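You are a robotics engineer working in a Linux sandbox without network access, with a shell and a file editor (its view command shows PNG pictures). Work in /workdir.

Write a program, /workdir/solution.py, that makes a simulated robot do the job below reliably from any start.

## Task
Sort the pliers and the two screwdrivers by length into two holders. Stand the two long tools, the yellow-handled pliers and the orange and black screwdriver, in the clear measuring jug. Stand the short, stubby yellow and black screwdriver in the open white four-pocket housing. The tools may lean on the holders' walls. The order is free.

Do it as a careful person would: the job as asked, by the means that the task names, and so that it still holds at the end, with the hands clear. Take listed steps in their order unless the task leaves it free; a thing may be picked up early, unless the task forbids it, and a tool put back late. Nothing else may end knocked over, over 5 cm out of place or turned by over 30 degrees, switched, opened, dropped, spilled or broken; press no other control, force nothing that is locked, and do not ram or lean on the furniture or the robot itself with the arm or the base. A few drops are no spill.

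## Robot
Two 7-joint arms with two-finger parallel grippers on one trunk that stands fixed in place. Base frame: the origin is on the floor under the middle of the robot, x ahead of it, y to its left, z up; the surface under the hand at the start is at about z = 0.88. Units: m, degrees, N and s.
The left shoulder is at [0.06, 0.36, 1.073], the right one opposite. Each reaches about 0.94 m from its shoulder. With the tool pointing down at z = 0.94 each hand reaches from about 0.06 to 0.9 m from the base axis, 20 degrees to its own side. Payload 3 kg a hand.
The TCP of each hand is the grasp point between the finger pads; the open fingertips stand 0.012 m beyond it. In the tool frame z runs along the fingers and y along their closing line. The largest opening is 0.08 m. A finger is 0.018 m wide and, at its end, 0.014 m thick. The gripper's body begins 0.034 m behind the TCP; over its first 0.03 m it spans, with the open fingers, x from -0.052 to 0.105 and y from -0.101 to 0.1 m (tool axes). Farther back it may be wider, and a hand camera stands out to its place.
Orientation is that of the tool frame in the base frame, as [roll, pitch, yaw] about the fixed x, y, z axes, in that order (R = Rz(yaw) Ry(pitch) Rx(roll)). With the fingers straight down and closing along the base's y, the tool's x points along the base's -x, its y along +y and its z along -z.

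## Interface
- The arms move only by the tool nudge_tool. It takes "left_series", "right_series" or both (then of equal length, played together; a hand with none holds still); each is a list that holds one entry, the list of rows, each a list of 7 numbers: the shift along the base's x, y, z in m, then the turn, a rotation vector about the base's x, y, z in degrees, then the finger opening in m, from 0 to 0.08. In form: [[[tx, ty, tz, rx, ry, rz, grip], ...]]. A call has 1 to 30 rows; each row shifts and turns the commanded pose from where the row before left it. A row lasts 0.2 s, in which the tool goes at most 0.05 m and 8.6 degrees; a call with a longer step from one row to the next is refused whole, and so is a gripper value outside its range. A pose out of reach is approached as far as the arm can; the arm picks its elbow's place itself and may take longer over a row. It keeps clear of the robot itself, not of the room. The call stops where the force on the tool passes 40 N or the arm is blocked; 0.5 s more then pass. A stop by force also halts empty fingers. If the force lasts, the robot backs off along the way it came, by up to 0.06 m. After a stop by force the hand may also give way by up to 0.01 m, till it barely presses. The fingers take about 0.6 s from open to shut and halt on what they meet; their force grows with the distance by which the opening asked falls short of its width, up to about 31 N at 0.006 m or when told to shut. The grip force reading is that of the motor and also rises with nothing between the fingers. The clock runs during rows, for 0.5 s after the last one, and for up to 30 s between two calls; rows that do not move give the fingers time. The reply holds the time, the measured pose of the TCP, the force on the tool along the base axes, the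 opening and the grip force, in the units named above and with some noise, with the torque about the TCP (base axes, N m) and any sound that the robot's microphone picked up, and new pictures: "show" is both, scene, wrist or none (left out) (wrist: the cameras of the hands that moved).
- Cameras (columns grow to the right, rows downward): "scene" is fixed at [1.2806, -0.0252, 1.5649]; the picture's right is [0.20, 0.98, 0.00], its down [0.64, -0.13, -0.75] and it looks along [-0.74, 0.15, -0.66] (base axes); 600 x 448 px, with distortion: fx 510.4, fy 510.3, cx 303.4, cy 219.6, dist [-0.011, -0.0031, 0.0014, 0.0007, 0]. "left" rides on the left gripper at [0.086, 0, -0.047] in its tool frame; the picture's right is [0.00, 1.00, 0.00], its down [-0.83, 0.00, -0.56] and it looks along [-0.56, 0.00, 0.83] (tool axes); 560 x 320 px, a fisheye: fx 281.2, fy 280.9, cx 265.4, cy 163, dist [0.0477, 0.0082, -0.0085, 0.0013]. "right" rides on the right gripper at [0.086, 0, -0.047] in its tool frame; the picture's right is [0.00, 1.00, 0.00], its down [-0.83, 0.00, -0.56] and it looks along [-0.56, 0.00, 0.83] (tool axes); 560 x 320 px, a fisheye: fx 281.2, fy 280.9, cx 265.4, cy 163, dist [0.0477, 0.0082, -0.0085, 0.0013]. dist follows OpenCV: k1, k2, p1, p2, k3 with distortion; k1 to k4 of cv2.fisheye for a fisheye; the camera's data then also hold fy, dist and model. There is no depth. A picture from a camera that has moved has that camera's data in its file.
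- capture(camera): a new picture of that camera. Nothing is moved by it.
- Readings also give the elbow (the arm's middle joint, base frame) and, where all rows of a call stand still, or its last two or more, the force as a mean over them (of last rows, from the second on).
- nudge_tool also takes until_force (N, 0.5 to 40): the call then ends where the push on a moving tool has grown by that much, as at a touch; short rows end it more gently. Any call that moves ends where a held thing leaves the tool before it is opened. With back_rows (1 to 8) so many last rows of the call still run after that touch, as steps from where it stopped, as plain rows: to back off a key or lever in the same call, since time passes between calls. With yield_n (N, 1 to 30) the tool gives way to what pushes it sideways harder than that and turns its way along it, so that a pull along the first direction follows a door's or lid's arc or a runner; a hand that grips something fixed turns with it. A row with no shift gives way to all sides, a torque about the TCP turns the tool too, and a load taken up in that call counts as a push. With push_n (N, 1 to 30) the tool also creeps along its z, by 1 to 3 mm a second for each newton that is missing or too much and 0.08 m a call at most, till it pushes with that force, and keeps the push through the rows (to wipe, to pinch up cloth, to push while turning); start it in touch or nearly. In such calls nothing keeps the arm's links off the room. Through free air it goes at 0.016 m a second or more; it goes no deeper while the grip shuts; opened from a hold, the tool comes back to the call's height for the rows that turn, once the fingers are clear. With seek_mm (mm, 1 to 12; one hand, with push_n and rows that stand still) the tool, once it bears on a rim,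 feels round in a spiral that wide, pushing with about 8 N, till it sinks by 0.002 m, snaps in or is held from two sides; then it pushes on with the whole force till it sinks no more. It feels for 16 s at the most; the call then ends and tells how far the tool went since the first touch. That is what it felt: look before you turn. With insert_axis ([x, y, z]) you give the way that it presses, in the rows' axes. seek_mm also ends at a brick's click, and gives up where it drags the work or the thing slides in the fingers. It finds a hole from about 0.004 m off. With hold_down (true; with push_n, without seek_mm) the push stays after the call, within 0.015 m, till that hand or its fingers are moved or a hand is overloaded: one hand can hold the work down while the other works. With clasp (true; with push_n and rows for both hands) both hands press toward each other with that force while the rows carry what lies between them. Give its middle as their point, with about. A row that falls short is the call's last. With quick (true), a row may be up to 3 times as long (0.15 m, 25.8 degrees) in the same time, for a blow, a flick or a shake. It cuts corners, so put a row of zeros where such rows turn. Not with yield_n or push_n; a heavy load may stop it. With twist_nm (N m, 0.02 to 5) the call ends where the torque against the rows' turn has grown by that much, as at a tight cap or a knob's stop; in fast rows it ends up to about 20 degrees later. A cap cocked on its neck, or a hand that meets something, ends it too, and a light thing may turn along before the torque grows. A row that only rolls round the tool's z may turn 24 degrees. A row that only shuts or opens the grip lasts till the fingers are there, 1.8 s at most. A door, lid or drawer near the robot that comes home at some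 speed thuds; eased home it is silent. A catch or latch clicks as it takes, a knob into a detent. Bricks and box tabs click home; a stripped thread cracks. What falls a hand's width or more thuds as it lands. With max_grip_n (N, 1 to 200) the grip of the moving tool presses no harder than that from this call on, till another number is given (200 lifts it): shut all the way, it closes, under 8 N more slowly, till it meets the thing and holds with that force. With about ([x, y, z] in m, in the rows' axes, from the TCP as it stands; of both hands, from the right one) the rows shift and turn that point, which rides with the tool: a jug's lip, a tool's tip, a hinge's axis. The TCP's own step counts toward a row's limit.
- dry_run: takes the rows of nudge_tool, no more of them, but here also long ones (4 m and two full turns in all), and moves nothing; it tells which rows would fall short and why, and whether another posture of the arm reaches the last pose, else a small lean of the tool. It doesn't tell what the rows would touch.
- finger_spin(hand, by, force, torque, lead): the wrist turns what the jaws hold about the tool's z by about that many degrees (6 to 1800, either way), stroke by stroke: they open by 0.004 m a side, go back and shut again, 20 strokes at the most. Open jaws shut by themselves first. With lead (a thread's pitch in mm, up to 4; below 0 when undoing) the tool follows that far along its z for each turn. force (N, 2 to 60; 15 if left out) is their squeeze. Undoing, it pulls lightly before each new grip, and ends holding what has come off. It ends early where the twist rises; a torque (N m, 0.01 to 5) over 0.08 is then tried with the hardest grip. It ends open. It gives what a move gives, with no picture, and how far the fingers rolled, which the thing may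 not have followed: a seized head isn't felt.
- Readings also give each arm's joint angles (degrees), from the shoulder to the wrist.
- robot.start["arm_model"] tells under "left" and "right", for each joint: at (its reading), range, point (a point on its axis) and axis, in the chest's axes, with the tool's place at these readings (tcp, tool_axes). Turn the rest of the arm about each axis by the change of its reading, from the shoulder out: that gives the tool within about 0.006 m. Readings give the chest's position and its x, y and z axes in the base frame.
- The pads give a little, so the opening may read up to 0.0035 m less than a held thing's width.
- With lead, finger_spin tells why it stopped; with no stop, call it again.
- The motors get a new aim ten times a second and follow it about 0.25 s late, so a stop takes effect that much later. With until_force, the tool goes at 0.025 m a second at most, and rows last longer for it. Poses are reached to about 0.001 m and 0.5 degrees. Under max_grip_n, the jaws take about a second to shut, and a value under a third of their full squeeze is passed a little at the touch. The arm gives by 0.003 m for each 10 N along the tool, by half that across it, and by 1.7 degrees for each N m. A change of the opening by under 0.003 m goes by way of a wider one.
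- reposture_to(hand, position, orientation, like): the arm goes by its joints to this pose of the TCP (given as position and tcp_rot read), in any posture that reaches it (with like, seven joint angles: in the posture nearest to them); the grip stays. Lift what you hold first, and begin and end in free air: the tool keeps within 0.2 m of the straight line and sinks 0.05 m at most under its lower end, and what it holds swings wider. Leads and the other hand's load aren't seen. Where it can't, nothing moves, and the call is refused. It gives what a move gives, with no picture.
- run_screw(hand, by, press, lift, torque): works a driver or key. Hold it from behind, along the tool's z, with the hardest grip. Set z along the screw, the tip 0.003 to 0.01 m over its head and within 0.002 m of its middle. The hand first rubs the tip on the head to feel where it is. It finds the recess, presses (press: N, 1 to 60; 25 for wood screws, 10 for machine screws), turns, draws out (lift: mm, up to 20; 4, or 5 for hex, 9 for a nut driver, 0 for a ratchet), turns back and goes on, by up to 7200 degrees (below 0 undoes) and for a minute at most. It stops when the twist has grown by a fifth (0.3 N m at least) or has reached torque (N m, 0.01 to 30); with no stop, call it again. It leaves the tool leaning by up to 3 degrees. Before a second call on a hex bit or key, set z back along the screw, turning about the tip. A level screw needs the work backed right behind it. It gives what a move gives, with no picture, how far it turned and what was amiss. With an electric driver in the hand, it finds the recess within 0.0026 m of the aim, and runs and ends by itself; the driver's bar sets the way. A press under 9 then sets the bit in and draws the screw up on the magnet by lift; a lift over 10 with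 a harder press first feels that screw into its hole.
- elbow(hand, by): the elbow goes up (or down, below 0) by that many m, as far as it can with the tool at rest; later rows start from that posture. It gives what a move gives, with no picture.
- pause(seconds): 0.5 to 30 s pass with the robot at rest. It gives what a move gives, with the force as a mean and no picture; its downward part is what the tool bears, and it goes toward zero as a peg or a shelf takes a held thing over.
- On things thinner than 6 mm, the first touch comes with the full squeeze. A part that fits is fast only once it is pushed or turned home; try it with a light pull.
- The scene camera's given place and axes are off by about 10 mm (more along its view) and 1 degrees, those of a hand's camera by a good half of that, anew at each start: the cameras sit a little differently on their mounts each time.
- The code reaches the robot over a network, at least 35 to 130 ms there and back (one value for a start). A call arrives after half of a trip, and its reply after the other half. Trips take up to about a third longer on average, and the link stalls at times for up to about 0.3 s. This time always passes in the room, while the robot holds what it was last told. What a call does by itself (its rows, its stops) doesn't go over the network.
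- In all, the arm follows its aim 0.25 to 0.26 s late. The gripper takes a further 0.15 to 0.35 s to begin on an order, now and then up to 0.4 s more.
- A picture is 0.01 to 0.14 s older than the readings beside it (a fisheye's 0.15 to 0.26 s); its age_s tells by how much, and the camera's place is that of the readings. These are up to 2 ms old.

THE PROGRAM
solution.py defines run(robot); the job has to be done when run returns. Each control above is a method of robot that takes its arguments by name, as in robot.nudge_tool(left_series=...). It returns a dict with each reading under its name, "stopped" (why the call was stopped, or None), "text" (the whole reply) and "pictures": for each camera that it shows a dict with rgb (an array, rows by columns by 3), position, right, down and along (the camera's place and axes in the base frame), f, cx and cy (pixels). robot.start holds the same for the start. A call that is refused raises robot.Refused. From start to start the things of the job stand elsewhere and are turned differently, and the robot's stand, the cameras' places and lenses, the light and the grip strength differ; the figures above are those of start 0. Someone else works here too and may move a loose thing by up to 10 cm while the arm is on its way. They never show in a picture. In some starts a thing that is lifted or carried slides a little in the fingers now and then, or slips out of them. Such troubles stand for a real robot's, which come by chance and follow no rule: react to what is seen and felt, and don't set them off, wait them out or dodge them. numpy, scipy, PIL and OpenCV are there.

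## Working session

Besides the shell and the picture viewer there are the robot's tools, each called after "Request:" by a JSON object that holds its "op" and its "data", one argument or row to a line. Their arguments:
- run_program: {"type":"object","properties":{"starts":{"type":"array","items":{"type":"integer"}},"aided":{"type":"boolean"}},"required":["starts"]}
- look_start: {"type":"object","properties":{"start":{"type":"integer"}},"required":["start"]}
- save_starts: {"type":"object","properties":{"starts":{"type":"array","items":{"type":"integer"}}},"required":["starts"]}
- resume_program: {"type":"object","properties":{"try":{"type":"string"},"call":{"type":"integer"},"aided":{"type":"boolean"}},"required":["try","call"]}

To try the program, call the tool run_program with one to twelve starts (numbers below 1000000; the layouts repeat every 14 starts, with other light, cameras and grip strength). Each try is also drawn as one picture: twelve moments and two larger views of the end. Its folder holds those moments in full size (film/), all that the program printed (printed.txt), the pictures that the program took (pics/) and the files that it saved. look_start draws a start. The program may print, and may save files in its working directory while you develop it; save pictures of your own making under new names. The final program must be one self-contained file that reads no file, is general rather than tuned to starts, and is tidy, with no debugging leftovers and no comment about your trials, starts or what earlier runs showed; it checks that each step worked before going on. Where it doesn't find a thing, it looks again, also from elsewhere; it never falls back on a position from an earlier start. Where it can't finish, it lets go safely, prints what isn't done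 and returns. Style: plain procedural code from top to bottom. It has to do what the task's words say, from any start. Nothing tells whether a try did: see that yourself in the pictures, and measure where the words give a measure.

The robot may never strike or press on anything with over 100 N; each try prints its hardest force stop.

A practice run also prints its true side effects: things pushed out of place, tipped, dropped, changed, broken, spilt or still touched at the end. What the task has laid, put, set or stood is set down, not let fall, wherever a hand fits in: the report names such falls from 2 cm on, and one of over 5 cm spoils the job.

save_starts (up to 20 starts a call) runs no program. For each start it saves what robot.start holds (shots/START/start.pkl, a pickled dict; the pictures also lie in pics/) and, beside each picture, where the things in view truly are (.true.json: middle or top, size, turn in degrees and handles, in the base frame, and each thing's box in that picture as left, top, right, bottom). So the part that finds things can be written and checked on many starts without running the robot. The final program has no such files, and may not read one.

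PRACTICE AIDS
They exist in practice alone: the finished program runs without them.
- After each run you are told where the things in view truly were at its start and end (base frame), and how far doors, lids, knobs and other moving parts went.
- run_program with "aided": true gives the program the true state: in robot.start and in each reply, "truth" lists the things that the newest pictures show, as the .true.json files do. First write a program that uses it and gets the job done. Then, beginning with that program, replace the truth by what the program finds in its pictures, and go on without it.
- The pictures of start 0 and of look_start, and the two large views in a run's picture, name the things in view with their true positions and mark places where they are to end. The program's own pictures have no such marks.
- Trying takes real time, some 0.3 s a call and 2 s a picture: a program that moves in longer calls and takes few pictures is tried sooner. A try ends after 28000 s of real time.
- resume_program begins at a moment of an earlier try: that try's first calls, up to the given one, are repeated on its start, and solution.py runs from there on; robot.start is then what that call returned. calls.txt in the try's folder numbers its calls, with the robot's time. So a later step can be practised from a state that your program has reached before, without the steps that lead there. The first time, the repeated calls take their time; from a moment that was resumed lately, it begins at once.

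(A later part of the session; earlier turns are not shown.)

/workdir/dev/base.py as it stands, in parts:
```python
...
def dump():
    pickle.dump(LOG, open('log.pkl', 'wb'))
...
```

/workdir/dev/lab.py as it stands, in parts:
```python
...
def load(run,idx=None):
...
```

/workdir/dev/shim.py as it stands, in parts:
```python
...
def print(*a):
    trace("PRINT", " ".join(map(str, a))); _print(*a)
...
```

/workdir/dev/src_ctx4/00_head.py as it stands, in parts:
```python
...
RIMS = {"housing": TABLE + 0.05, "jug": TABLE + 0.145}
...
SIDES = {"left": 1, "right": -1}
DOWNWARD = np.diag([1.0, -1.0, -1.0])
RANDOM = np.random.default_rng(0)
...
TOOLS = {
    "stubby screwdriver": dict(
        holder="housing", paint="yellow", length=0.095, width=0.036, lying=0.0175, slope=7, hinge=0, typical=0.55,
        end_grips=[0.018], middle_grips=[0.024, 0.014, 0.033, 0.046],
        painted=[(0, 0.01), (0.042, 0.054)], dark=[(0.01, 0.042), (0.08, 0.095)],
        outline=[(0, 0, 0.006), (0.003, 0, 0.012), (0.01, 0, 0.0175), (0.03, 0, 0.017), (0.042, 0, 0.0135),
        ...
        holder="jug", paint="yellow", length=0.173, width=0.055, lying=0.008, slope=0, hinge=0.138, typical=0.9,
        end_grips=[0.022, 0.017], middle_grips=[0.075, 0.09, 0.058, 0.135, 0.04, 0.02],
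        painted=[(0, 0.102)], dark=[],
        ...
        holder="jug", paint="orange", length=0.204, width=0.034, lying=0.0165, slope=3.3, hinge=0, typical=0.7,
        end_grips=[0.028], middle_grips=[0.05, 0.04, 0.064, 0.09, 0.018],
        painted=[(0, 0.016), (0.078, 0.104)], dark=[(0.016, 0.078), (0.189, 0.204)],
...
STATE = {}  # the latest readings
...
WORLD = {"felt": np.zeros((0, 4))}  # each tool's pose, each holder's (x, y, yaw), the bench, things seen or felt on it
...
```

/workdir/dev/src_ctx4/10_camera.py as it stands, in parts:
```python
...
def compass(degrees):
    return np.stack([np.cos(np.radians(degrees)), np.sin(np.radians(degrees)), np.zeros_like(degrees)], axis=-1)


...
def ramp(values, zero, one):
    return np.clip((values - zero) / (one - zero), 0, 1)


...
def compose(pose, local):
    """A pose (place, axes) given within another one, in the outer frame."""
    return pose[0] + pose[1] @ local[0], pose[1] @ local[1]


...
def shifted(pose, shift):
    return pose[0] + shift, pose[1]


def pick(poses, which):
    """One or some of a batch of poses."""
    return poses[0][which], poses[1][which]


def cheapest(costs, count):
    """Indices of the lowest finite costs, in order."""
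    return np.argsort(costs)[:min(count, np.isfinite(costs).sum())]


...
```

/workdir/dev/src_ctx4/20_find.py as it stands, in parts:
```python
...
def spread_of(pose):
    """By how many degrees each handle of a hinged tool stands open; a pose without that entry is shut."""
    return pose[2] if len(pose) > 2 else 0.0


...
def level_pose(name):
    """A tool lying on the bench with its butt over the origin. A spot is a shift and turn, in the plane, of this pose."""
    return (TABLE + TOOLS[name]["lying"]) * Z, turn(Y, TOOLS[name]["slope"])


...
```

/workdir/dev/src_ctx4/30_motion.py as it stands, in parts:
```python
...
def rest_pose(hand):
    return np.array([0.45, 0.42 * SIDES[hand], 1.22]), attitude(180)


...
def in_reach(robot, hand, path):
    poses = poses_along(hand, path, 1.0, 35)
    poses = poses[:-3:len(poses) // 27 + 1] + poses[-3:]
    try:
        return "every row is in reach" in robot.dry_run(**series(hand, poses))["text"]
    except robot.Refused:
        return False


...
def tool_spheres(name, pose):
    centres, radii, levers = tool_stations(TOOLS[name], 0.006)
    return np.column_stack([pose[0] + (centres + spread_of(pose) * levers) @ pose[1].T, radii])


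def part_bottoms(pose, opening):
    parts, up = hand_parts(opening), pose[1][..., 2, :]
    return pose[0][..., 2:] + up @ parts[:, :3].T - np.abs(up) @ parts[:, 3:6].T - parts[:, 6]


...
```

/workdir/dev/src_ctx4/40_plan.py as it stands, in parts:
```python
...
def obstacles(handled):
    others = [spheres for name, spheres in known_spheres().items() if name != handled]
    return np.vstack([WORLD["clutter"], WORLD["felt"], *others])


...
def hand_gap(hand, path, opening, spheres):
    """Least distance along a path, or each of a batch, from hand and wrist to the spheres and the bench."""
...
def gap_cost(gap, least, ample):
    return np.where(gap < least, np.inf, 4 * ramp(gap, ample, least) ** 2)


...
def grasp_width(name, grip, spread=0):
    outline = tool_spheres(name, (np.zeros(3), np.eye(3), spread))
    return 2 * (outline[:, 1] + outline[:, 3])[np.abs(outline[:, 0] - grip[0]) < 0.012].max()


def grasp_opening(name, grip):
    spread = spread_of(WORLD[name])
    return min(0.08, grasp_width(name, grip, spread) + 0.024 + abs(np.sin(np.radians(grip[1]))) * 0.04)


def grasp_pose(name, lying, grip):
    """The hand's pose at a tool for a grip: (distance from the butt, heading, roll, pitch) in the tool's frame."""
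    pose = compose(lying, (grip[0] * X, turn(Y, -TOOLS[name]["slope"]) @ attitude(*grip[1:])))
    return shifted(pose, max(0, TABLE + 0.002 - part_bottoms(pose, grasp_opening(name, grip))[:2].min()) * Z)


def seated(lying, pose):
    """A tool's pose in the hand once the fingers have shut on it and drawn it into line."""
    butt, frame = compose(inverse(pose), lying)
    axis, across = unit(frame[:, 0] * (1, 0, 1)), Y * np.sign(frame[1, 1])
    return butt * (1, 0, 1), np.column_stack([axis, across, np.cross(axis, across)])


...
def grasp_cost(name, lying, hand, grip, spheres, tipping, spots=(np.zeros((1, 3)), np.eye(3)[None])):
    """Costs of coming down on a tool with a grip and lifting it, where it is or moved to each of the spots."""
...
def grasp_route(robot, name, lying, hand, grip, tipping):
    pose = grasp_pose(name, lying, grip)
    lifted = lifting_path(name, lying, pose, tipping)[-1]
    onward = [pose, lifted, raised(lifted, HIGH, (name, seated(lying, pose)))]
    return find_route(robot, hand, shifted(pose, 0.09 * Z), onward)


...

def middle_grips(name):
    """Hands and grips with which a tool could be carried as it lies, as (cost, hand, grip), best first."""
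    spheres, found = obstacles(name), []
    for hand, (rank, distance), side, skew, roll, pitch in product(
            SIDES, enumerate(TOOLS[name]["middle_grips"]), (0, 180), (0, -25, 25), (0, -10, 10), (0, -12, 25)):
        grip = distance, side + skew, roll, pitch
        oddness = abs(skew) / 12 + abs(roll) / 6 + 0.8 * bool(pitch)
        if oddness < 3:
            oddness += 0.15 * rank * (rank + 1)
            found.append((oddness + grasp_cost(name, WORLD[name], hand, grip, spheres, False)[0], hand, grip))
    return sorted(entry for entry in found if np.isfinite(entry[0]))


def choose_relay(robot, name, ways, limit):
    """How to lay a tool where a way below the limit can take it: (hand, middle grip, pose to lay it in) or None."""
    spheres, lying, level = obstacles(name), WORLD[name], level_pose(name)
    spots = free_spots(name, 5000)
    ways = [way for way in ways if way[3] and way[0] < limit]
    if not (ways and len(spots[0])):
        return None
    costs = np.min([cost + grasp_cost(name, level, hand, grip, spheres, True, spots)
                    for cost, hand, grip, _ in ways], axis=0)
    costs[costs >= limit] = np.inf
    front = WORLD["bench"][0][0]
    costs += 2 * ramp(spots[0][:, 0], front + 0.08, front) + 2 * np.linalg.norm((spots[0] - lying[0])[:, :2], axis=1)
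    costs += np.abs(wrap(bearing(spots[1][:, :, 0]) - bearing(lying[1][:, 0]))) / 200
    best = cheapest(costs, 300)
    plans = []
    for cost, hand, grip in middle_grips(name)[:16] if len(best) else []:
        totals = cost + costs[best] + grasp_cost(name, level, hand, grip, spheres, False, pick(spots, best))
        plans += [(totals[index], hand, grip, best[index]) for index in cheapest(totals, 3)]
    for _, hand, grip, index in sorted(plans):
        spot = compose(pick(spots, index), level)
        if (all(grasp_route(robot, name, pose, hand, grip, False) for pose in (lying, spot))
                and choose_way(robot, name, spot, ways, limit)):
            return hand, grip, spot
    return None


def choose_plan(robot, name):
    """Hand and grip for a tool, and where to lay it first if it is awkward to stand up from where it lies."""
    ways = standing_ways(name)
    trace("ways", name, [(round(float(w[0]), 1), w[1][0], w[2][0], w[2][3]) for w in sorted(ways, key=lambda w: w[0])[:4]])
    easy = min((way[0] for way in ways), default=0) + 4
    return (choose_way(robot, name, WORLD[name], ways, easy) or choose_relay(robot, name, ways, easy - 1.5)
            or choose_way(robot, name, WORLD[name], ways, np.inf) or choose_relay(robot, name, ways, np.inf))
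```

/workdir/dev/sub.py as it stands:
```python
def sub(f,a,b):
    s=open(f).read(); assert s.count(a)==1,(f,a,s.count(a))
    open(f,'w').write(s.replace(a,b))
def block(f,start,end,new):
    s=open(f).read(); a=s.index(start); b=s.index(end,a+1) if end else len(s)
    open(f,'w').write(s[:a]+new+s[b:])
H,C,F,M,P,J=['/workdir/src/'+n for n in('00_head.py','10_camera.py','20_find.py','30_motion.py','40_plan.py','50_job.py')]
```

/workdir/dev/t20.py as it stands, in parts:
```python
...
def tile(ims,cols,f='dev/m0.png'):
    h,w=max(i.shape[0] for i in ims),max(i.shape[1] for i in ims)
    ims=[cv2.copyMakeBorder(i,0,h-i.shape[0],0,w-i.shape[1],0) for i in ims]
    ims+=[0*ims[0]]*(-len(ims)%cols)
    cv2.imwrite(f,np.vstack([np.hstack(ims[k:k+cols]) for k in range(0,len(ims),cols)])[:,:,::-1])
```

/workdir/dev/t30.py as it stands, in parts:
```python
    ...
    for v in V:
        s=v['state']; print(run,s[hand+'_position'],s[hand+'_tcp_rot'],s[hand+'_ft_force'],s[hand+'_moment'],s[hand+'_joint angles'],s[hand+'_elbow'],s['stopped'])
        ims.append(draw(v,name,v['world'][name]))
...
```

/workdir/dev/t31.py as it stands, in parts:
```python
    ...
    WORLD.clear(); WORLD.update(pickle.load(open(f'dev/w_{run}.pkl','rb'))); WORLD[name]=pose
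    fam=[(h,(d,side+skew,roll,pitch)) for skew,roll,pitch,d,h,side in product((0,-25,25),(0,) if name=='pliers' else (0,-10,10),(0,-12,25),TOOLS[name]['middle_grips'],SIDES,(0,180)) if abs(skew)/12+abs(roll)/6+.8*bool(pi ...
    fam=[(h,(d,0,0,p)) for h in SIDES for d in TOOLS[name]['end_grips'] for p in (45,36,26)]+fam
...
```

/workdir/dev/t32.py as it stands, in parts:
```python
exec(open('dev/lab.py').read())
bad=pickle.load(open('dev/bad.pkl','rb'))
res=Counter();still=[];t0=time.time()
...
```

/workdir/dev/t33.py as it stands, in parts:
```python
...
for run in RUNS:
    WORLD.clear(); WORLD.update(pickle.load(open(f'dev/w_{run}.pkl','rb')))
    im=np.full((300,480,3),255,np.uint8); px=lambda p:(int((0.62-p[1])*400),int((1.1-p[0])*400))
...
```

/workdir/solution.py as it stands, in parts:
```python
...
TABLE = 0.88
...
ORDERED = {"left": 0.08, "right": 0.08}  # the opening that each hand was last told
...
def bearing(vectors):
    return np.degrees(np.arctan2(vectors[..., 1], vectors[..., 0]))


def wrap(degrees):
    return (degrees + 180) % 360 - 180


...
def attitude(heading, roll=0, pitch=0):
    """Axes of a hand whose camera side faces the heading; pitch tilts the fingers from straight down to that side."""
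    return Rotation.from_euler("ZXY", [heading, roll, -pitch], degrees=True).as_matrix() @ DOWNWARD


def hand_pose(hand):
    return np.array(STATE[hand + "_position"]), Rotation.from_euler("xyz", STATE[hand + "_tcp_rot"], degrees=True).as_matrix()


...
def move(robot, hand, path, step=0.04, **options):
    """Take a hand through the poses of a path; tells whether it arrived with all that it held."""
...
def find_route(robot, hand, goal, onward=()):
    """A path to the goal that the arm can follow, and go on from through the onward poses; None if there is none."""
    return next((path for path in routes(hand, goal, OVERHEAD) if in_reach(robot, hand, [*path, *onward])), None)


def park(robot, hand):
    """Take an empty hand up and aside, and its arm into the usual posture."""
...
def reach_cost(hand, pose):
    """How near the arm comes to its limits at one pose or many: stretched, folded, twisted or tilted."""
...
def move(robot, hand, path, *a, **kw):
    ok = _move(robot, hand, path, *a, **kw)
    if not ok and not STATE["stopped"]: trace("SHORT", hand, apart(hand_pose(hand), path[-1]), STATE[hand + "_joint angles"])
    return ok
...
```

View /workdir/dev/m0.png

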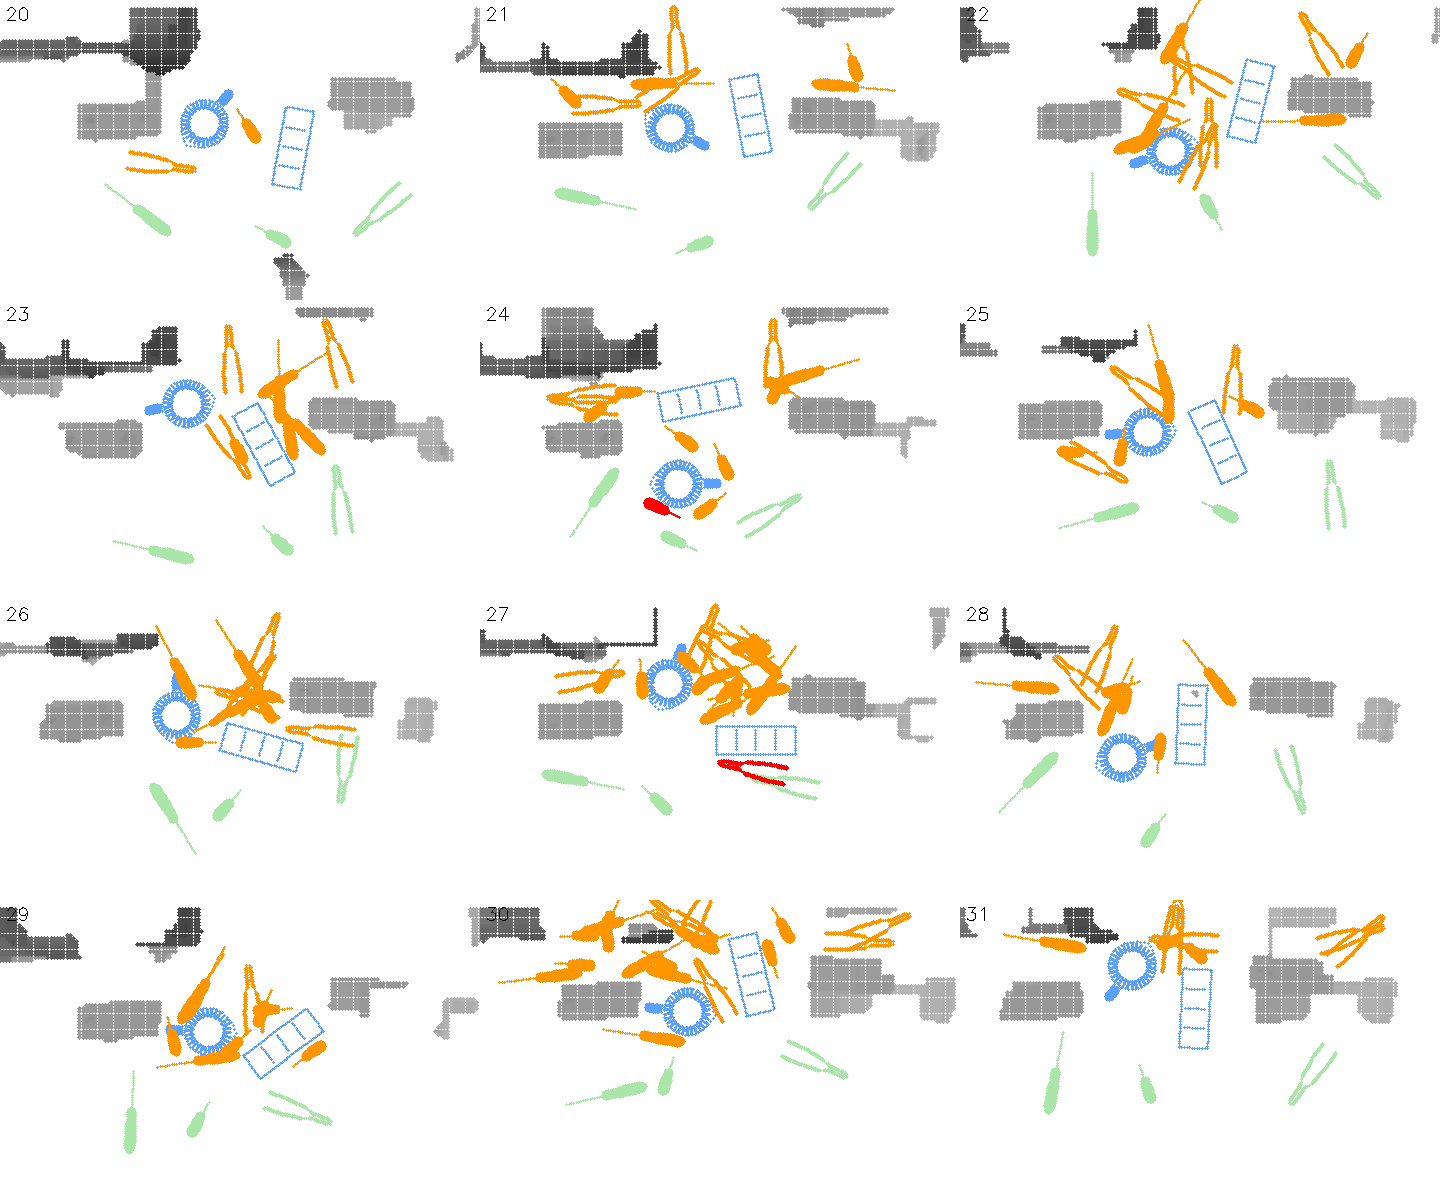

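```bash
cd /workdir; cat dev/ex.py; echo -----; cat dev/e8.py; ls dev | tr '\n' ' '
```

```text
def trace(*a): pass
np.set_printoptions(precision=4, suppress=True, linewidth=200)
def T(robot, tag, cam, hand):
    r = robot.capture(camera=cam)
    t = {t["name"]: t for t in r["truth"]}
    s, h = t.get("stubby screwdriver"), t.get("housing")
    out = f"{tag:10}"
    if s:
        a = unit(np.subtract(s["handles"][0], s["centre"]))
        out += f" c{s['centre']} h{s['handles'][0]} tilt {s['tilt']} yaw {s['yaw']} foot {s['foot_top_z'][0]}"
    if h: out += f" H{h['top'][:2]} {h['yaw']}"
    print(out, "tcp", hand_pose(hand)[0], "F", STATE[hand + "_ft_force"], "w", STATE[hand + "_grip_width"])
-----
def run(robot):
    STATE.update(robot.start)
    hand, cam = "right", "left"
    ORDERED[hand] = 0
    toward = compass(np.array(138.0))
    p = hand_pose(hand); tip = p[0] - 0.077 * (np.cos(np.radians(13)) * Z + np.sin(np.radians(13)) * toward)
    tip = tip + 0.012 * toward
    for delta in (-10, 10, 6):
        R = turn(np.cross(Z, toward), delta); p = hand_pose(hand)
        goal = (tip + R @ (p[0] - tip), R @ p[1])
        ok = move(robot, hand, [goal, goal, goal], 0.003, push_n=2.5, insert_axis=[0, 0, -1])
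        print(ok, hand_pose(hand)[0] - goal[0], STATE["stopped"], STATE.get("right_mean force"), [l for l in STATE["text"].split("\n") if not l.startswith(("left", "right", "chest"))])
        print(robot.pause(seconds=1)["right_mean force"])
        T(robot, f"turn {delta}", cam, hand)
    set_fingers(robot, hand, STATE[hand + "_grip_width"] + RELEASE)
    T(robot, "open", cam, hand)
bad.pkl base.py cam.py cases.pkl clutter_007_start20.npy clutter_007_start21.npy clutter_007_start22.npy clutter_007_start23.npy clutter_007_start24.npy clutter_007_start25.npy clutter_007_start26.npy clutter_007_start27.npy clutter_007_start28.npy clutter_007_start29.npy clutter_007_start30.npy clutter_007_start31.npy e1.py e2.py e3.py e4.py e5.py e6.py e7.py e8.py ex.py lab.py m0.png m1.png m2.png mkworlds.py mont.py mount_007_start20.pkl mount_007_start21.pkl mount_007_start22.pkl mount_007_start23.pkl mount_007_start24.pkl mount_007_start25.pkl mount_007_start26.pkl mount_007_start27.pkl mount_007_start28.pkl mount_007_start29.pkl mount_007_start30.pkl mount_007_start31.pkl shim.py src_ctx2 src_ctx3 src_ctx4 still.pkl sub.py t1.py t10.py t11.py t12.py t13.py t14.py t15.py t16.py t17.py t18.py t19.py t2.py t20.py t21.py t22.py t23.py t24.py t25.py t3.py t30.py t31.py t32.py t33.py t4.py t5.py t6.py t7.py t8.py t9.py tab.py tr.py w_007_start20.pkl w_007_start21.pkl w_007_start22.pkl w_007_start23.pkl w_007_start24.pkl w_007_start25.pkl w_007_start26.pkl w_007_start27.pkl w_007_start28.pkl w_007_start29.pkl w_007_start30.pkl w_007_start31.pkl w_023_start51.pkl w_023_start53.pkl w_023_start54.pkl w_023_start66.pkl world_007_start20.pkl world_007_start21.pkl world_007_start22.pkl world_007_start23.pkl world_007_start24.pkl world_007_start25.pkl world_007_start26.pkl world_007_start27.pkl world_007_start28.pkl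 world_007_start29.pkl world_007_start30.pkl world_007_start31.pkl 
```

```bash
cd /workdir; cat > dev/ed1.py <<'E'
exec(open('dev/sub.py').read())
# grips
sub(H,'''        end_grips=[0.018], middle_grips=[0.024, 0.014, 0.033, 0.046],''','''        end_grips=[0.018], middle_grips=[0.024, 0.014, 0.033, 0.046], thin_grips=[0.073, 0.086],''')
sub(H,'''        end_grips=[0.022, 0.017], middle_grips=[0.075, 0.09, 0.058, 0.135, 0.04, 0.02],''','''        end_grips=[0.022, 0.017], middle_grips=[0.075, 0.09, 0.058, 0.04, 0.02], thin_grips=[0.135, 0.156],''')
sub(H,'''        end_grips=[0.028], middle_grips=[0.05, 0.04, 0.064, 0.09, 0.018],''','''        end_grips=[0.028], middle_grips=[0.05, 0.04, 0.064, 0.09, 0.018], thin_grips=[0.125, 0.155, 0.185],''')
sub(P,'''    spread = spread_of(WORLD[name])
    return min(0.08, grasp_width(name, grip, spread) + 0.024 + abs(np.sin(np.radians(grip[1]))) * 0.04)
''','''    width = grasp_width(name, grip, spread_of(WORLD[name]))
    return min(0.08, 1.35 * width + 0.012 + abs(np.sin(np.radians(grip[1]))) * 0.03)
''')
block(P,'def middle_grips(name):','def choose_relay',
'''def can_shut(name, grip):
    """Whether the pads, and nothing else of the hand, would bear on a lying tool, both of them below its middle."""
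    level, width = level_pose(name), grasp_width(name, grip)
    pose = grasp_pose(name, level, grip)
    low = part_bottoms(pose, width)[:2].max() < (level[0] + grip[0] * level[1][:, 0])[2] - 0.002
    return low and hand_gap("left", [pose], width + 0.008, tool_spheres(name, compose(pose, seated(level, pose)))) > 0


def flat_grips(name, distances, most_odd):
    """Hands and grips with which a tool could be taken as it lies, as (cost, hand, grip), best first."""
    spheres, found = obstacles(name), []
    for (rank, distance), side, skew, roll, pitch in product(
            enumerate(distances), (0, 180), (0, -25, 25), (0, -5, 5, -12, 12), (0, -12, 25, -30, 45)):
        grip = distance, side + skew, roll, pitch
        oddness = abs(skew) / 12 + abs(roll) / 7 + abs(pitch - 7) / 22 * bool(pitch)
        if oddness < most_odd and can_shut(name, grip):
            found += [(oddness + 0.15 * rank * (rank + 1) + grasp_cost(name, WORLD[name], hand, grip, spheres, False)[0],
                       hand, grip) for hand in SIDES]
    return sorted(entry for entry in found if np.isfinite(entry[0]))


''')
sub(P,'''in middle_grips(name)[:16] if''','''in flat_grips(name, TOOLS[name]["middle_grips"], 3)[:16] if''')
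sub(P,'''def choose_plan(robot, name):''','''def choose_drag(robot, name):
    """How to slide a tool out of a tight place into the open: (hand, grip, pose to leave it in) or None."""
    spheres, lying, (low, high) = obstacles(name), WORLD[name], WORLD["bench"]
    overhanging = (spheres[:, 2] > RIMS["housing"]) & (cdist(spheres[:, :2], [WORLD["jug"][:2]])[:, 0] < 0.11)
    walls = KDTree(spheres[~overhanging, :2])
    shifts = compass(np.arange(0, 360, 15))[:, None] * np.arange(0, 0.13, 0.015)[:, None]
    spots = shifts.reshape(-1, 3), np.tile(np.eye(3), (shifts[..., 0].size, 1, 1))

    def room(pose):
        outline = tool_spheres(name, pose)
        points = outline[:, :2] + shifts[..., None, :2]
        outside = np.maximum(low - points, points - high).max(axis=(2, 3))
        return (walls.query(points)[0] - outline[:, 3]).min(axis=2), np.maximum(outside, 0)

    plans, least = [], min(room(lying)[0][0, 0], 0.005) - 0.002
    for cost, hand, grip in flat_grips(name, TOOLS[name]["middle_grips"] + TOOLS[name]["thin_grips"], 5)[:40]:
        pose = grasp_pose(name, lying, grip)
        gaps, outside = room(compose(pose, seated(lying, pose)))
        costs = grasp_cost(name, lying, hand, grip, spheres, False, spots).reshape(gaps.shape)
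        costs += cost / 3 + 8 * ramp(gaps, 0.08, 0) + 60 * outside
        costs[np.logical_or.accumulate((gaps < least) | np.isinf(costs), axis=1)] = np.inf
        costs[:, :2] = np.inf
        plans += [(costs.flat[index], hand, grip, index) for index in cheapest(costs.ravel(), 1)]
    for _, hand, grip, index in sorted(plans):
        spot = shifted(lying, spots[0][index])
        if all(grasp_route(robot, name, pose, hand, grip, False) for pose in (lying, spot)):
            return hand, grip, spot
    return None


def choose_plan(robot, name):''')
E
python3 dev/ed1.py; cat > dev/t34.py <<'E'
exec(open('dev/lab.py').read())
class Fake:
    class Refused(Exception): pass
    def dry_run(s,**k): return {'text':'every row is in reach'}
robot=Fake()
def put(h,p):
    STATE[h+'_position']=p[0]; STATE[h+'_tcp_rot']=Rotation.from_matrix(p[1]).as_euler('xyz',degrees=True)
    STATE[h+'_joint angles']=[0]*6+[-45]
for h in SIDES: put(h,rest_pose(h))
bad=pickle.load(open('dev/bad.pkl','rb'))
res=Counter();still=[]
for c in bad[int(sys.argv[1])::2]:
    run,name,kind,pose,g,what=c
    WORLD.clear(); WORLD.update(pickle.load(open(f'dev/w_{run}.pkl','rb'))); WORLD[name]=pose
    mid=pose[0]+pose[1][:,0]*TOOLS[name]['length']/2
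    if mid[0]>max(WORLD['jug'][0],WORLD['housing'][0]): continue
    t0=time.time(); steps=[]; ok=False
    for k in range(3):
        if flat_grips(name,TOOLS[name]['middle_grips'],3): ok=True; break
        plan=choose_drag(robot,name)
        if not plan: break
        gp=grasp_pose(name,WORLD[name],plan[1]); d=plan[2][0]-WORLD[name][0]
        steps.append((plan[0][0],plan[1],np.round(d[:2],2).tolist()))
        WORLD[name]=shifted(compose(gp,seated(WORLD[name],gp)),d)
    res[name[:4],kind,what,ok]+=1
    if not ok: still.append(c)
    if kind=='shove' or (steps and not ok): print(run[-2:],name[:4],kind,what,round(g,3),ok,steps,f'{time.time()-t0:.0f}s',flush=True)
print(sorted(res.items()))
pickle.dump(still,open(f'dev/still{sys.argv[1]}.pkl','wb'))
E
(OMP_NUM_THREADS=1 timeout 560 python3 dev/t34.py 0 > dev/o0.txt 2>&1 &  OMP_NUM_THREADS=1 timeout 560 python3 dev/t34.py 1 > dev/o1.txt 2>&1; wait); cat dev/o0.txt dev/o1.txt
```

```text
24 stub shove jug 0.023 False [] 3s
24 stub shove jug 0.01 True [('l', (0.086, 180, 0, 45), [-0.05, 0.09])] 6s
24 stub shove jug 0.017 True [('l', (0.086, 180, -5, 25), [-0.05, 0.09])] 6s
24 stub shove jug 0.049 True [('l', (0.014, 205, 5, -30), [-0.04, 0.01])] 5s
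24 stub shove jug 0.017 False [] 4s
24 long fall other 0.002 False [('l', (0.185, 180, 0, 45), [0.0, 0.03]), ('l', (0.185, 0, 0, -30), [-0.01, 0.03]), ('l', (0.185, 0, 0, -30), [0.01, -0.03])] 8s
25 stub shove other 0.01 True [('l', (0.073, 0, -5, 0), [-0.05, 0.05])] 4s
27 plie shove other 0.009 False [] 1s
27 long shove other 0.016 True [('l', (0.185, 180, 0, 45), [-0.12, 0.0])] 4s
27 long shove other 0.01 True [('l', (0.185, 180, 0, 45), [-0.12, 0.0])] 4s
[(('long', 'fall', 'jug', False), 1), (('long', 'fall', 'jug', True), 4), (('long', 'fall', 'other', False), 5), (('long', 'fall', 'other', True), 3), (('long', 'shove', 'other', True), 2), (('plie', 'fall', 'jug', False), 2), (('plie', 'fall', 'other', False), 4), (('plie', 'shove', 'other', False), 1), (('stub', 'fall', 'jug', False), 6), (('stub', 'fall', 'jug', True), 2), (('stub', 'fall', 'other', False), 5), (('stub', 'fall', 'other', True), 2), (('stub', 'shove', 'jug', False), 2), (('stub', 'shove', 'jug', True), 3), (('stub', 'shove', 'other', True), 1)]
24 stub shove jug 0.04 True [('l', (0.024, 205, 5, -30), [-0.05, 0.03])] 5s
24 stub shove jug 0.027 False [] 4s
24 stub shove jug 0.013 True [('l', (0.086, 180, -5, 45), [-0.05, 0.05])] 6s
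24 stub shove jug 0.032 True [('r', (0.086, -25, 0, -30), [-0.04, 0.08])] 4s
24 stub shove jug 0.015 False [] 3s
24 long shove jug 0.035 True [] 1s
27 plie shove other 0.009 False [] 1s
27 long shove other 0.017 True [('l', (0.155, 180, 0, 45), [-0.12, 0.03])] 4s
[(('long', 'fall', 'jug', False), 3), (('long', 'fall', 'other', False), 4), (('long', 'fall', 'other', True), 3), (('long', 'shove', 'jug', True), 1), (('long', 'shove', 'other', True), 1), (('plie', 'fall', 'jug', False), 3), (('plie', 'fall', 'other', False), 6), (('plie', 'fall', 'other', True), 1), (('plie', 'shove', 'other', False), 1), (('stub', 'fall', 'jug', True), 2), (('stub', 'fall', 'other', False), 7), (('stub', 'fall', 'other', True), 1), (('stub', 'shove', 'jug', False), 2), (('stub', 'shove', 'jug', True), 3)]
```

```bash
cd /workdir; cat > dev/e9.py <<'E'
def trace(*a): pass
np.set_printoptions(precision=4, suppress=True, linewidth=200)
def truth(robot, name):
    t = {t["name"]: t for t in robot.capture(camera="scene")["truth"]}
    return t.get({"long screwdriver": "cross screwdriver"}.get(name, name))
def rake(robot, hand, name, s, side, rel, pitch, push, length=0.05, inner=0.0):
    t = truth(robot, name); tool = TOOLS[name]
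    axis = compass(np.array(t["yaw"] * 1.0)); way = compass(np.array(t["yaw"] + rel * 1.0))
    spot = np.array(t["centre"]) + (s - tool["length"] / 2) * axis + side * np.cross(Z, axis) - inner * way
    heading = bearing(way) + 180 if pitch else bearing(way) + 90
    if not pitch and reach_cost(hand, (spot, attitude(heading + 180))) < reach_cost(hand, (spot, attitude(heading))): heading += 180
    axes = attitude(heading, 0, pitch)
    corner = axes @ (-0.009 * np.sign(pitch), 0, 0.012)
    pose = np.append(spot[:2], TABLE + 0.003) - corner, axes
    ORDERED[hand] = 0
    path = find_route(robot, hand, shifted(pose, 0.045 * Z))
    if not path: return print("no path", name, rel, pitch)
    move(robot, hand, path)
    move(robot, hand, [pose], 0.004, until_force=3)
    z = hand_pose(hand)[0][2] + corner[2] - TABLE
    ok = move(robot, hand, [shifted(hand_pose(hand), length * way)], 0.005, **(dict(push_n=push, insert_axis=[0, 0, -1]) if push else {}))
    z2, f = hand_pose(hand)[0][2] + corner[2] - TABLE, STATE[hand + "_ft_force"]
    move(robot, hand, [shifted(hand_pose(hand), 0.05 * Z)], 0.02)
    park(robot, hand)
    u = truth(robot, name); d = np.subtract(u["centre"], t["centre"])
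    print(f"{name[:4]} s {s} rel {rel} pitch {pitch} push {push} inner {inner}: z {z:.4f}->{z2:.4f} F {f} ok {ok} along {d @ way:.3f} aside {d @ np.cross(Z, way):.3f} turn {wrap(u['yaw'] - t['yaw'])}")
def run(robot):
    STATE.update(robot.start)
    rake(robot, "right", "pliers", 0.11, 0, 0, 30, 4)
    rake(robot, "right", "pliers", 0.09, 0.016, 90, 0, 4)
    rake(robot, "right", "stubby screwdriver", 0.022, 0, 180, 30, 4)
    rake(robot, "right", "stubby screwdriver", 0.022, 0, -90, 30, 0, inner=0.004)
    rake(robot, "left", "long screwdriver", 0.05, 0, 180, 0, 4)
    rake(robot, "left", "long screwdriver", 0.05, 0, -90, 30, 0, inner=0.004)
    rake(robot, "left", "long screwdriver", 0.05, 0, 90, 0, 0)
E
cat src/*.py dev/e9.py > solution.py
```

```text
(no output)
```

Request:
{"op": "resume_program", "data": {
  "try": "023_start54",
  "call": 31,
  "aided": true
}}

```text
start 54: the program ran to its end; ended at 194 s after 75 calls; force stops 0; side effects: none; picture: runs/024_start54/film.png
truly, at the start (base frame, m): pliers middle [0.68, -0.234, 0.888], turned 172.0 degrees; jug top [0.81, 0.178, 0.884], turned 3.0 degrees; cross screwdriver middle [0.549, 0.184, 0.895], turned -148.0 degrees; stubby screwdriver middle [0.59, 0.049, 0.896], turned -41.0 degrees; housing top [0.732, -0.033, 0.884], turned 74.0 degrees; module housing middle [0.732, -0.033, 0.905], turned 74.0 degrees; measuring jug middle [0.825, 0.179, 0.952], turned 3.0 degrees; knurled terminal nut middle [0.804, 0.35, 0.946], turned -87.0 degrees; knurled terminal nut middle [0.865, -0.14, 0.946], turned -94.0 degrees; knurled terminal nut middle [0.855, -0.279, 0.946], turned -94.0 degrees; battery module middle [0.8, 0.42, 0.913], turned -87.0 degrees; battery module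 middle [0.86, -0.21, 0.913], turned -94.0 degrees; knurled terminal nut middle [0.796, 0.49, 0.946], turned -87.0 degrees; sponge middle [0.8, -0.425, 0.896]
truly, at the end (base frame, m): pliers middle [0.654, -0.229, 0.888], turned -179.0 degrees; jug top [0.81, 0.178, 0.884], turned 3.0 degrees; cross screwdriver middle [0.563, 0.216, 0.895], turned -150.0 degrees; stubby screwdriver middle [0.599, 0.029, 0.896], turned -43.0 degrees; housing top [0.732, -0.033, 0.884], turned 74.0 degrees; knurled terminal nut middle [0.796, 0.49, 0.946], turned -87.0 degrees
truly, parts that move: emergency stop button slides from 0 (shut) to 8 (open) mm: 0 at the start, 0 to 0 on the way, 0 at the end; reset button slides from 0 (shut) to 3 (open) mm: -0 at the start, -0 to -0 on the way, -0 at the end; test button slides from 0 (shut) to 3 (open) mm: -0 at the start, -0 to -0 on the way, -0 at the end; probe switch turns from 0 (shut) to 90 (open) degrees: 0 at the start, 0 to 0 on the way, 0 at the end; test range dial turns from 0 (shut) to 90 (open) degrees: 0 at the start, 0 to 0 on the way, 0 at the end; tester power switch turns from 0 (shut) to 90 (open) degrees: 90 at the start, 90 to 90 on the way, 90 at the end
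plie s 0.11 rel 0 pitch 30 push 4 inner 0.0: z 0.0124->0.0076 F [3.5, -1.2, 3.4] ok True along 0.025 aside -0.003 turn 3.0
plie s 0.09 rel 90 pitch 0 push 4 inner 0.0: z 0.0158->0.0135 F [-1.1, 0.4, 0.1] ok True along 0.001 aside -0.002 turn 6.0
stub s 0.022 rel 180 pitch 30 push 4 inner 0.0: z 0.0322->0.0287 F [-0.8, -0.1, 0.3] ok True along -0.020 aside 0.003 turn -3.0
stub s 0.022 rel -90 pitch 30 push 0 inner 0.004: z 0.0321->0.0320 F [0.1, 0.4, 0.3] ok True along 0.006 aside 0.001 turn 1.0
long s 0.05 rel 180 pitch 0 push 4 inner 0.0: z 0.0303->0.0297 F [-1.8, -0.3, 3.0] ok True along 0.029 aside 0.001 turn -1.0
long s 0.05 rel -90 pitch 30 push 0 inner 0.004: z 0.0290->0.0299 F [0.9, -0.2, -0.6] ok True along 0.019 aside 0.000 turn -1.0
long s 0.05 rel 90 pitch 0 push 0 inner 0.0: z 0.0338->0.0355 F [1.1, -0.4, 0.5] ok True along 0.000 aside 0.000 turn 0.0
```

```bash
cd /workdir; cat > dev/push.py <<'E'
def pushed(name, lying, contacts, strokes, steps=6):
    """Spots, step by step, to which a tool slides and turns as points of it are pushed along strokes."""
    middle = lying[0] + TOOLS[name]["middle_grips"][0] * lying[1][:, 0]
    arms, angles, spots = (contacts - middle) * (1, 1, 0), np.zeros(len(contacts)), []
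    for step in range(1, steps + 1):
        frames = Rotation.from_rotvec(angles[:, None] * Z).as_matrix()
        lever = np.einsum("nij,nj->ni", frames, arms)
        angles = angles + np.cross(lever, strokes / steps)[:, 2] / ((lever ** 2).sum(axis=1) + (TOOLS[name]["length"] / 3.5) ** 2)
        frames = Rotation.from_rotvec(angles[:, None] * Z).as_matrix()
        spots.append((contacts + strokes * step / steps - np.einsum("nij,nj->ni", frames, contacts), frames))
    return spots, angles


def choose_push(robot, name):
    spheres, lying, (low, high) = obstacles(name), WORLD[name], WORLD["bench"]
    own, count = tool_spheres(name, lying), 3000
    overhanging = (spheres[:, 2] > RIMS["housing"]) & (cdist(spheres[:, :2], [WORLD["jug"][:2]])[:, 0] < 0.11)
    walls = KDTree(spheres[~overhanging, :2])
    # contacts on the outline
    ways = compass(RANDOM.uniform(0, 360, count))
    aims = own[RANDOM.integers(len(own), size=count), :3] + RANDOM.normal(0, 0.004, (count, 3)) * (1, 1, 0)
    offsets = own[None, :, :3] - aims[:, None]
    along, aside = (offsets * ways[:, None]).sum(axis=2), (offsets * np.cross(Z, ways)[:, None]).sum(axis=2)
    size = own[:, 3] + 0.011
    touch = np.where(np.abs(aside) < size, along - np.sqrt(np.maximum(size ** 2 - aside ** 2, 0)), np.inf)
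    first = touch.argmin(axis=1); rows = np.arange(count)
    good = np.isfinite(touch[rows, first]) & (np.abs(aside[rows, first]) < 0.5 * size[first])
    ways, fingers, contacts = ways[good], (aims + np.where(good, touch[rows, first], 0)[:, None] * ways)[good], own[first[good], :3]
    strokes = ways * RANDOM.uniform(0.02, 0.1, (len(ways), 1))
    spots, angles = pushed(name, lying, contacts, strokes)
    lines = np.array([place[:, None] + own[::2, :3] @ frames.transpose(0, 2, 1) for place, frames in spots])[..., :2]
    gaps = walls.query(lines)[0] - own[::2, 3]
    now = walls.query(own[::2, :2])[0] - own[::2, 3]
    gain = np.minimum(gaps[-1], 0.08).mean(axis=1) - np.minimum(now, 0.08).mean() + .5*(gaps[-1].min(axis=1) - now.min())
    costs = -100 * gain + 60 * np.maximum(np.maximum(low - lines[-1], lines[-1] - high).max(axis=(1, 2)), 0)
    costs[(gaps.min(axis=(0, 2)) < min(now.min(), 0.005) - 0.004) | (gain < 0.005) | (np.abs(angles) > 0.9)] = np.inf
    costs[walls.query(fingers[:, :2] - 0.01 * ways[:, :2])[0] < 0.011] = np.inf
    best = cheapest(costs, 3000)
    if not len(best): return None
    which = RANDOM.choice(best, 6000)
    axes = Rotation.from_euler("ZXY", RANDOM.uniform((0, -25, -55), (360, 25, 55), (len(which), 3)), degrees=True).as_matrix() @ DOWNWARD
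    start = fingers[which] - 0.01 * ways[which] - 0.008 * axes[:, :, 2], axes
    start = start[0] + (TABLE + 0.002 - part_bottoms(start, 0)[:, :2].min(axis=1))[:, None] * Z, axes
    end = shifted(start, strokes[which] + 0.01 * ways[which])
    plans = []
    for hand in SIDES:
        totals = costs[which] + np.max([reach_cost(hand, p) for p in (start, end, shifted(start, 0.25 * Z))], axis=0)
        for path, sp in (([start], np.vstack([spheres, own])), ([end], spheres),
                         ([shifted((start[0] + share * (end[0] - start[0]), axes), height * Z) for share in (0, 0.5, 1) for height in (0, 0.02, 0.045, 0.07, 0.1, 0.13, 0.17)], spheres)):
            ok = np.flatnonzero(np.isfinite(totals))
            if len(ok): totals[ok] += gap_cost(hand_gap(hand, [pick(p, ok) for p in path], 0, sp), 0.003, 0.012) / 3
        plans += [(totals[i], hand, i) for i in cheapest(totals, 5)]
    for _, hand, i in sorted(plans):
        return hand, (pick(start, i), pick(end, i)), compose(pick(spots[-1], which[i]), lying)
E
cat > dev/t35.py <<'E'
exec(open('dev/t34.py').read().split("bad=pickle")[0]); exec(open('dev/push.py').read())
bad=pickle.load(open('dev/bad.pkl','rb'))
res=Counter();still=[]
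for c in bad[int(sys.argv[1])::2]:
    run,name,kind,pose,g,what=c
    WORLD.clear(); WORLD.update(pickle.load(open(f'dev/w_{run}.pkl','rb'))); WORLD[name]=pose
    mid=pose[0]+pose[1][:,0]*TOOLS[name]['length']/2
    if mid[0]>max(WORLD['jug'][0],WORLD['housing'][0]): continue
    t0=time.time(); steps=[]; ok=False
    for k in range(4):
        if flat_grips(name,TOOLS[name]['middle_grips'],3): ok=True; break
        plan=choose_push(robot,name) if k<3 else None
        if not plan: break
        d=plan[1][1][0]-plan[1][0][0]
        steps.append((plan[0][0],round(float(np.linalg.norm(d)),2),round(float(wrap(bearing(d)-bearing(WORLD[name][1][:,0]))))))
        WORLD[name]=plan[2]
    res[name[:4],kind,what,ok]+=1
    if not ok: still.append(c)
    if kind=='shove' or (steps and not ok): print(run[-2:],name[:4],kind,what,round(g,3),ok,steps,f'{time.time()-t0:.0f}s',flush=True)
print(sorted(res.items()))
pickle.dump(still,open(f'dev/still{sys.argv[1]}.pkl','wb'))
E
(OMP_NUM_THREADS=1 timeout 560 python3 dev/t35.py 0 > dev/o0.txt 2>&1 &  OMP_NUM_THREADS=1 timeout 560 python3 dev/t35.py 1 > dev/o1.txt 2>&1; wait); cat dev/o0.txt dev/o1.txt
```

```text
20 stub fall jug 0.024 False [('l', 0.1, 151), ('r', 0.09, 163), ('r', 0.04, 164)] 3s
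22 plie fall jug 0.001 False [('l', 0.07, -38), ('r', 0.03, -48), ('r', 0.1, -2)] 4s
23 stub fall other 0.01 False [('l', 0.1, 6), ('l', 0.04, 16)] 2s
23 long fall other 0.001 False [('r', 0.04, 9), ('r', 0.04, 3), ('r', 0.04, 20)] 3s
24 stub shove jug 0.023 True [('r', 0.09, -163)] 3s
24 stub shove jug 0.01 True [('l', 0.09, -70)] 3s
24 stub shove jug 0.017 True [('r', 0.1, -74)] 3s
24 stub shove jug 0.049 True [('r', 0.08, -109)] 3s
24 stub shove jug 0.017 True [('r', 0.11, 7)] 3s
24 long fall other 0.002 False [('l', 0.08, -161)] 2s
25 stub shove other 0.01 True [('r', 0.08, 31)] 2s
27 stub fall other 0.038 False [('l', 0.06, 173)] 1s
27 plie shove other 0.009 True [('l', 0.08, 170)] 2s
27 long shove other 0.016 True [('l', 0.09, -66)] 2s
27 long shove other 0.01 True [('l', 0.11, -78)] 2s
27 long fall other 0.01 False [('l', 0.04, 72)] 1s
[(('long', 'fall', 'jug', False), 3), (('long', 'fall', 'jug', True), 2), (('long', 'fall', 'other', False), 4), (('long', 'fall', 'other', True), 4), (('long', 'shove', 'other', True), 2), (('plie', 'fall', 'jug', False), 1), (('plie', 'fall', 'jug', True), 1), (('plie', 'fall', 'other', False), 1), (('plie', 'fall', 'other', True), 3), (('plie', 'shove', 'other', True), 1), (('stub', 'fall', 'jug', False), 5), (('stub', 'fall', 'jug', True), 3), (('stub', 'fall', 'other', False), 4), (('stub', 'fall', 'other', True), 3), (('stub', 'shove', 'jug', True), 5), (('stub', 'shove', 'other', True), 1)]
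22 plie fall other 0.021 False [('r', 0.04, 4)] 2s
23 long fall other 0.007 False [('r', 0.05, 55), ('r', 0.04, 1), ('r', 0.03, 0)] 4s
24 stub shove jug 0.04 True [('r', 0.07, -110)] 3s
24 stub shove jug 0.027 True [('l', 0.11, -155)] 3s
24 stub shove jug 0.013 True [('r', 0.11, 8)] 3s
24 stub shove jug 0.032 True [('r', 0.08, -157)] 3s
24 stub shove jug 0.015 True [('r', 0.1, -152), ('r', 0.06, -76)] 4s
24 long shove jug 0.035 True [] 1s
27 plie shove other 0.009 True [('l', 0.11, 161)] 1s
27 long shove other 0.017 True [('l', 0.09, -94)] 2s
[(('long', 'fall', 'jug', False), 2), (('long', 'fall', 'jug', True), 1), (('long', 'fall', 'other', False), 1), (('long', 'fall', 'other', True), 6), (('long', 'shove', 'jug', True), 1), (('long', 'shove', 'other', True), 1), (('plie', 'fall', 'jug', False), 1), (('plie', 'fall', 'jug', True), 2), (('plie', 'fall', 'other', False), 2), (('plie', 'fall', 'other', True), 5), (('plie', 'shove', 'other', True), 1), (('stub', 'fall', 'jug', True), 2), (('stub', 'fall', 'other', False), 3), (('stub', 'fall', 'other', True), 5), (('stub', 'shove', 'jug', True), 5)]
```

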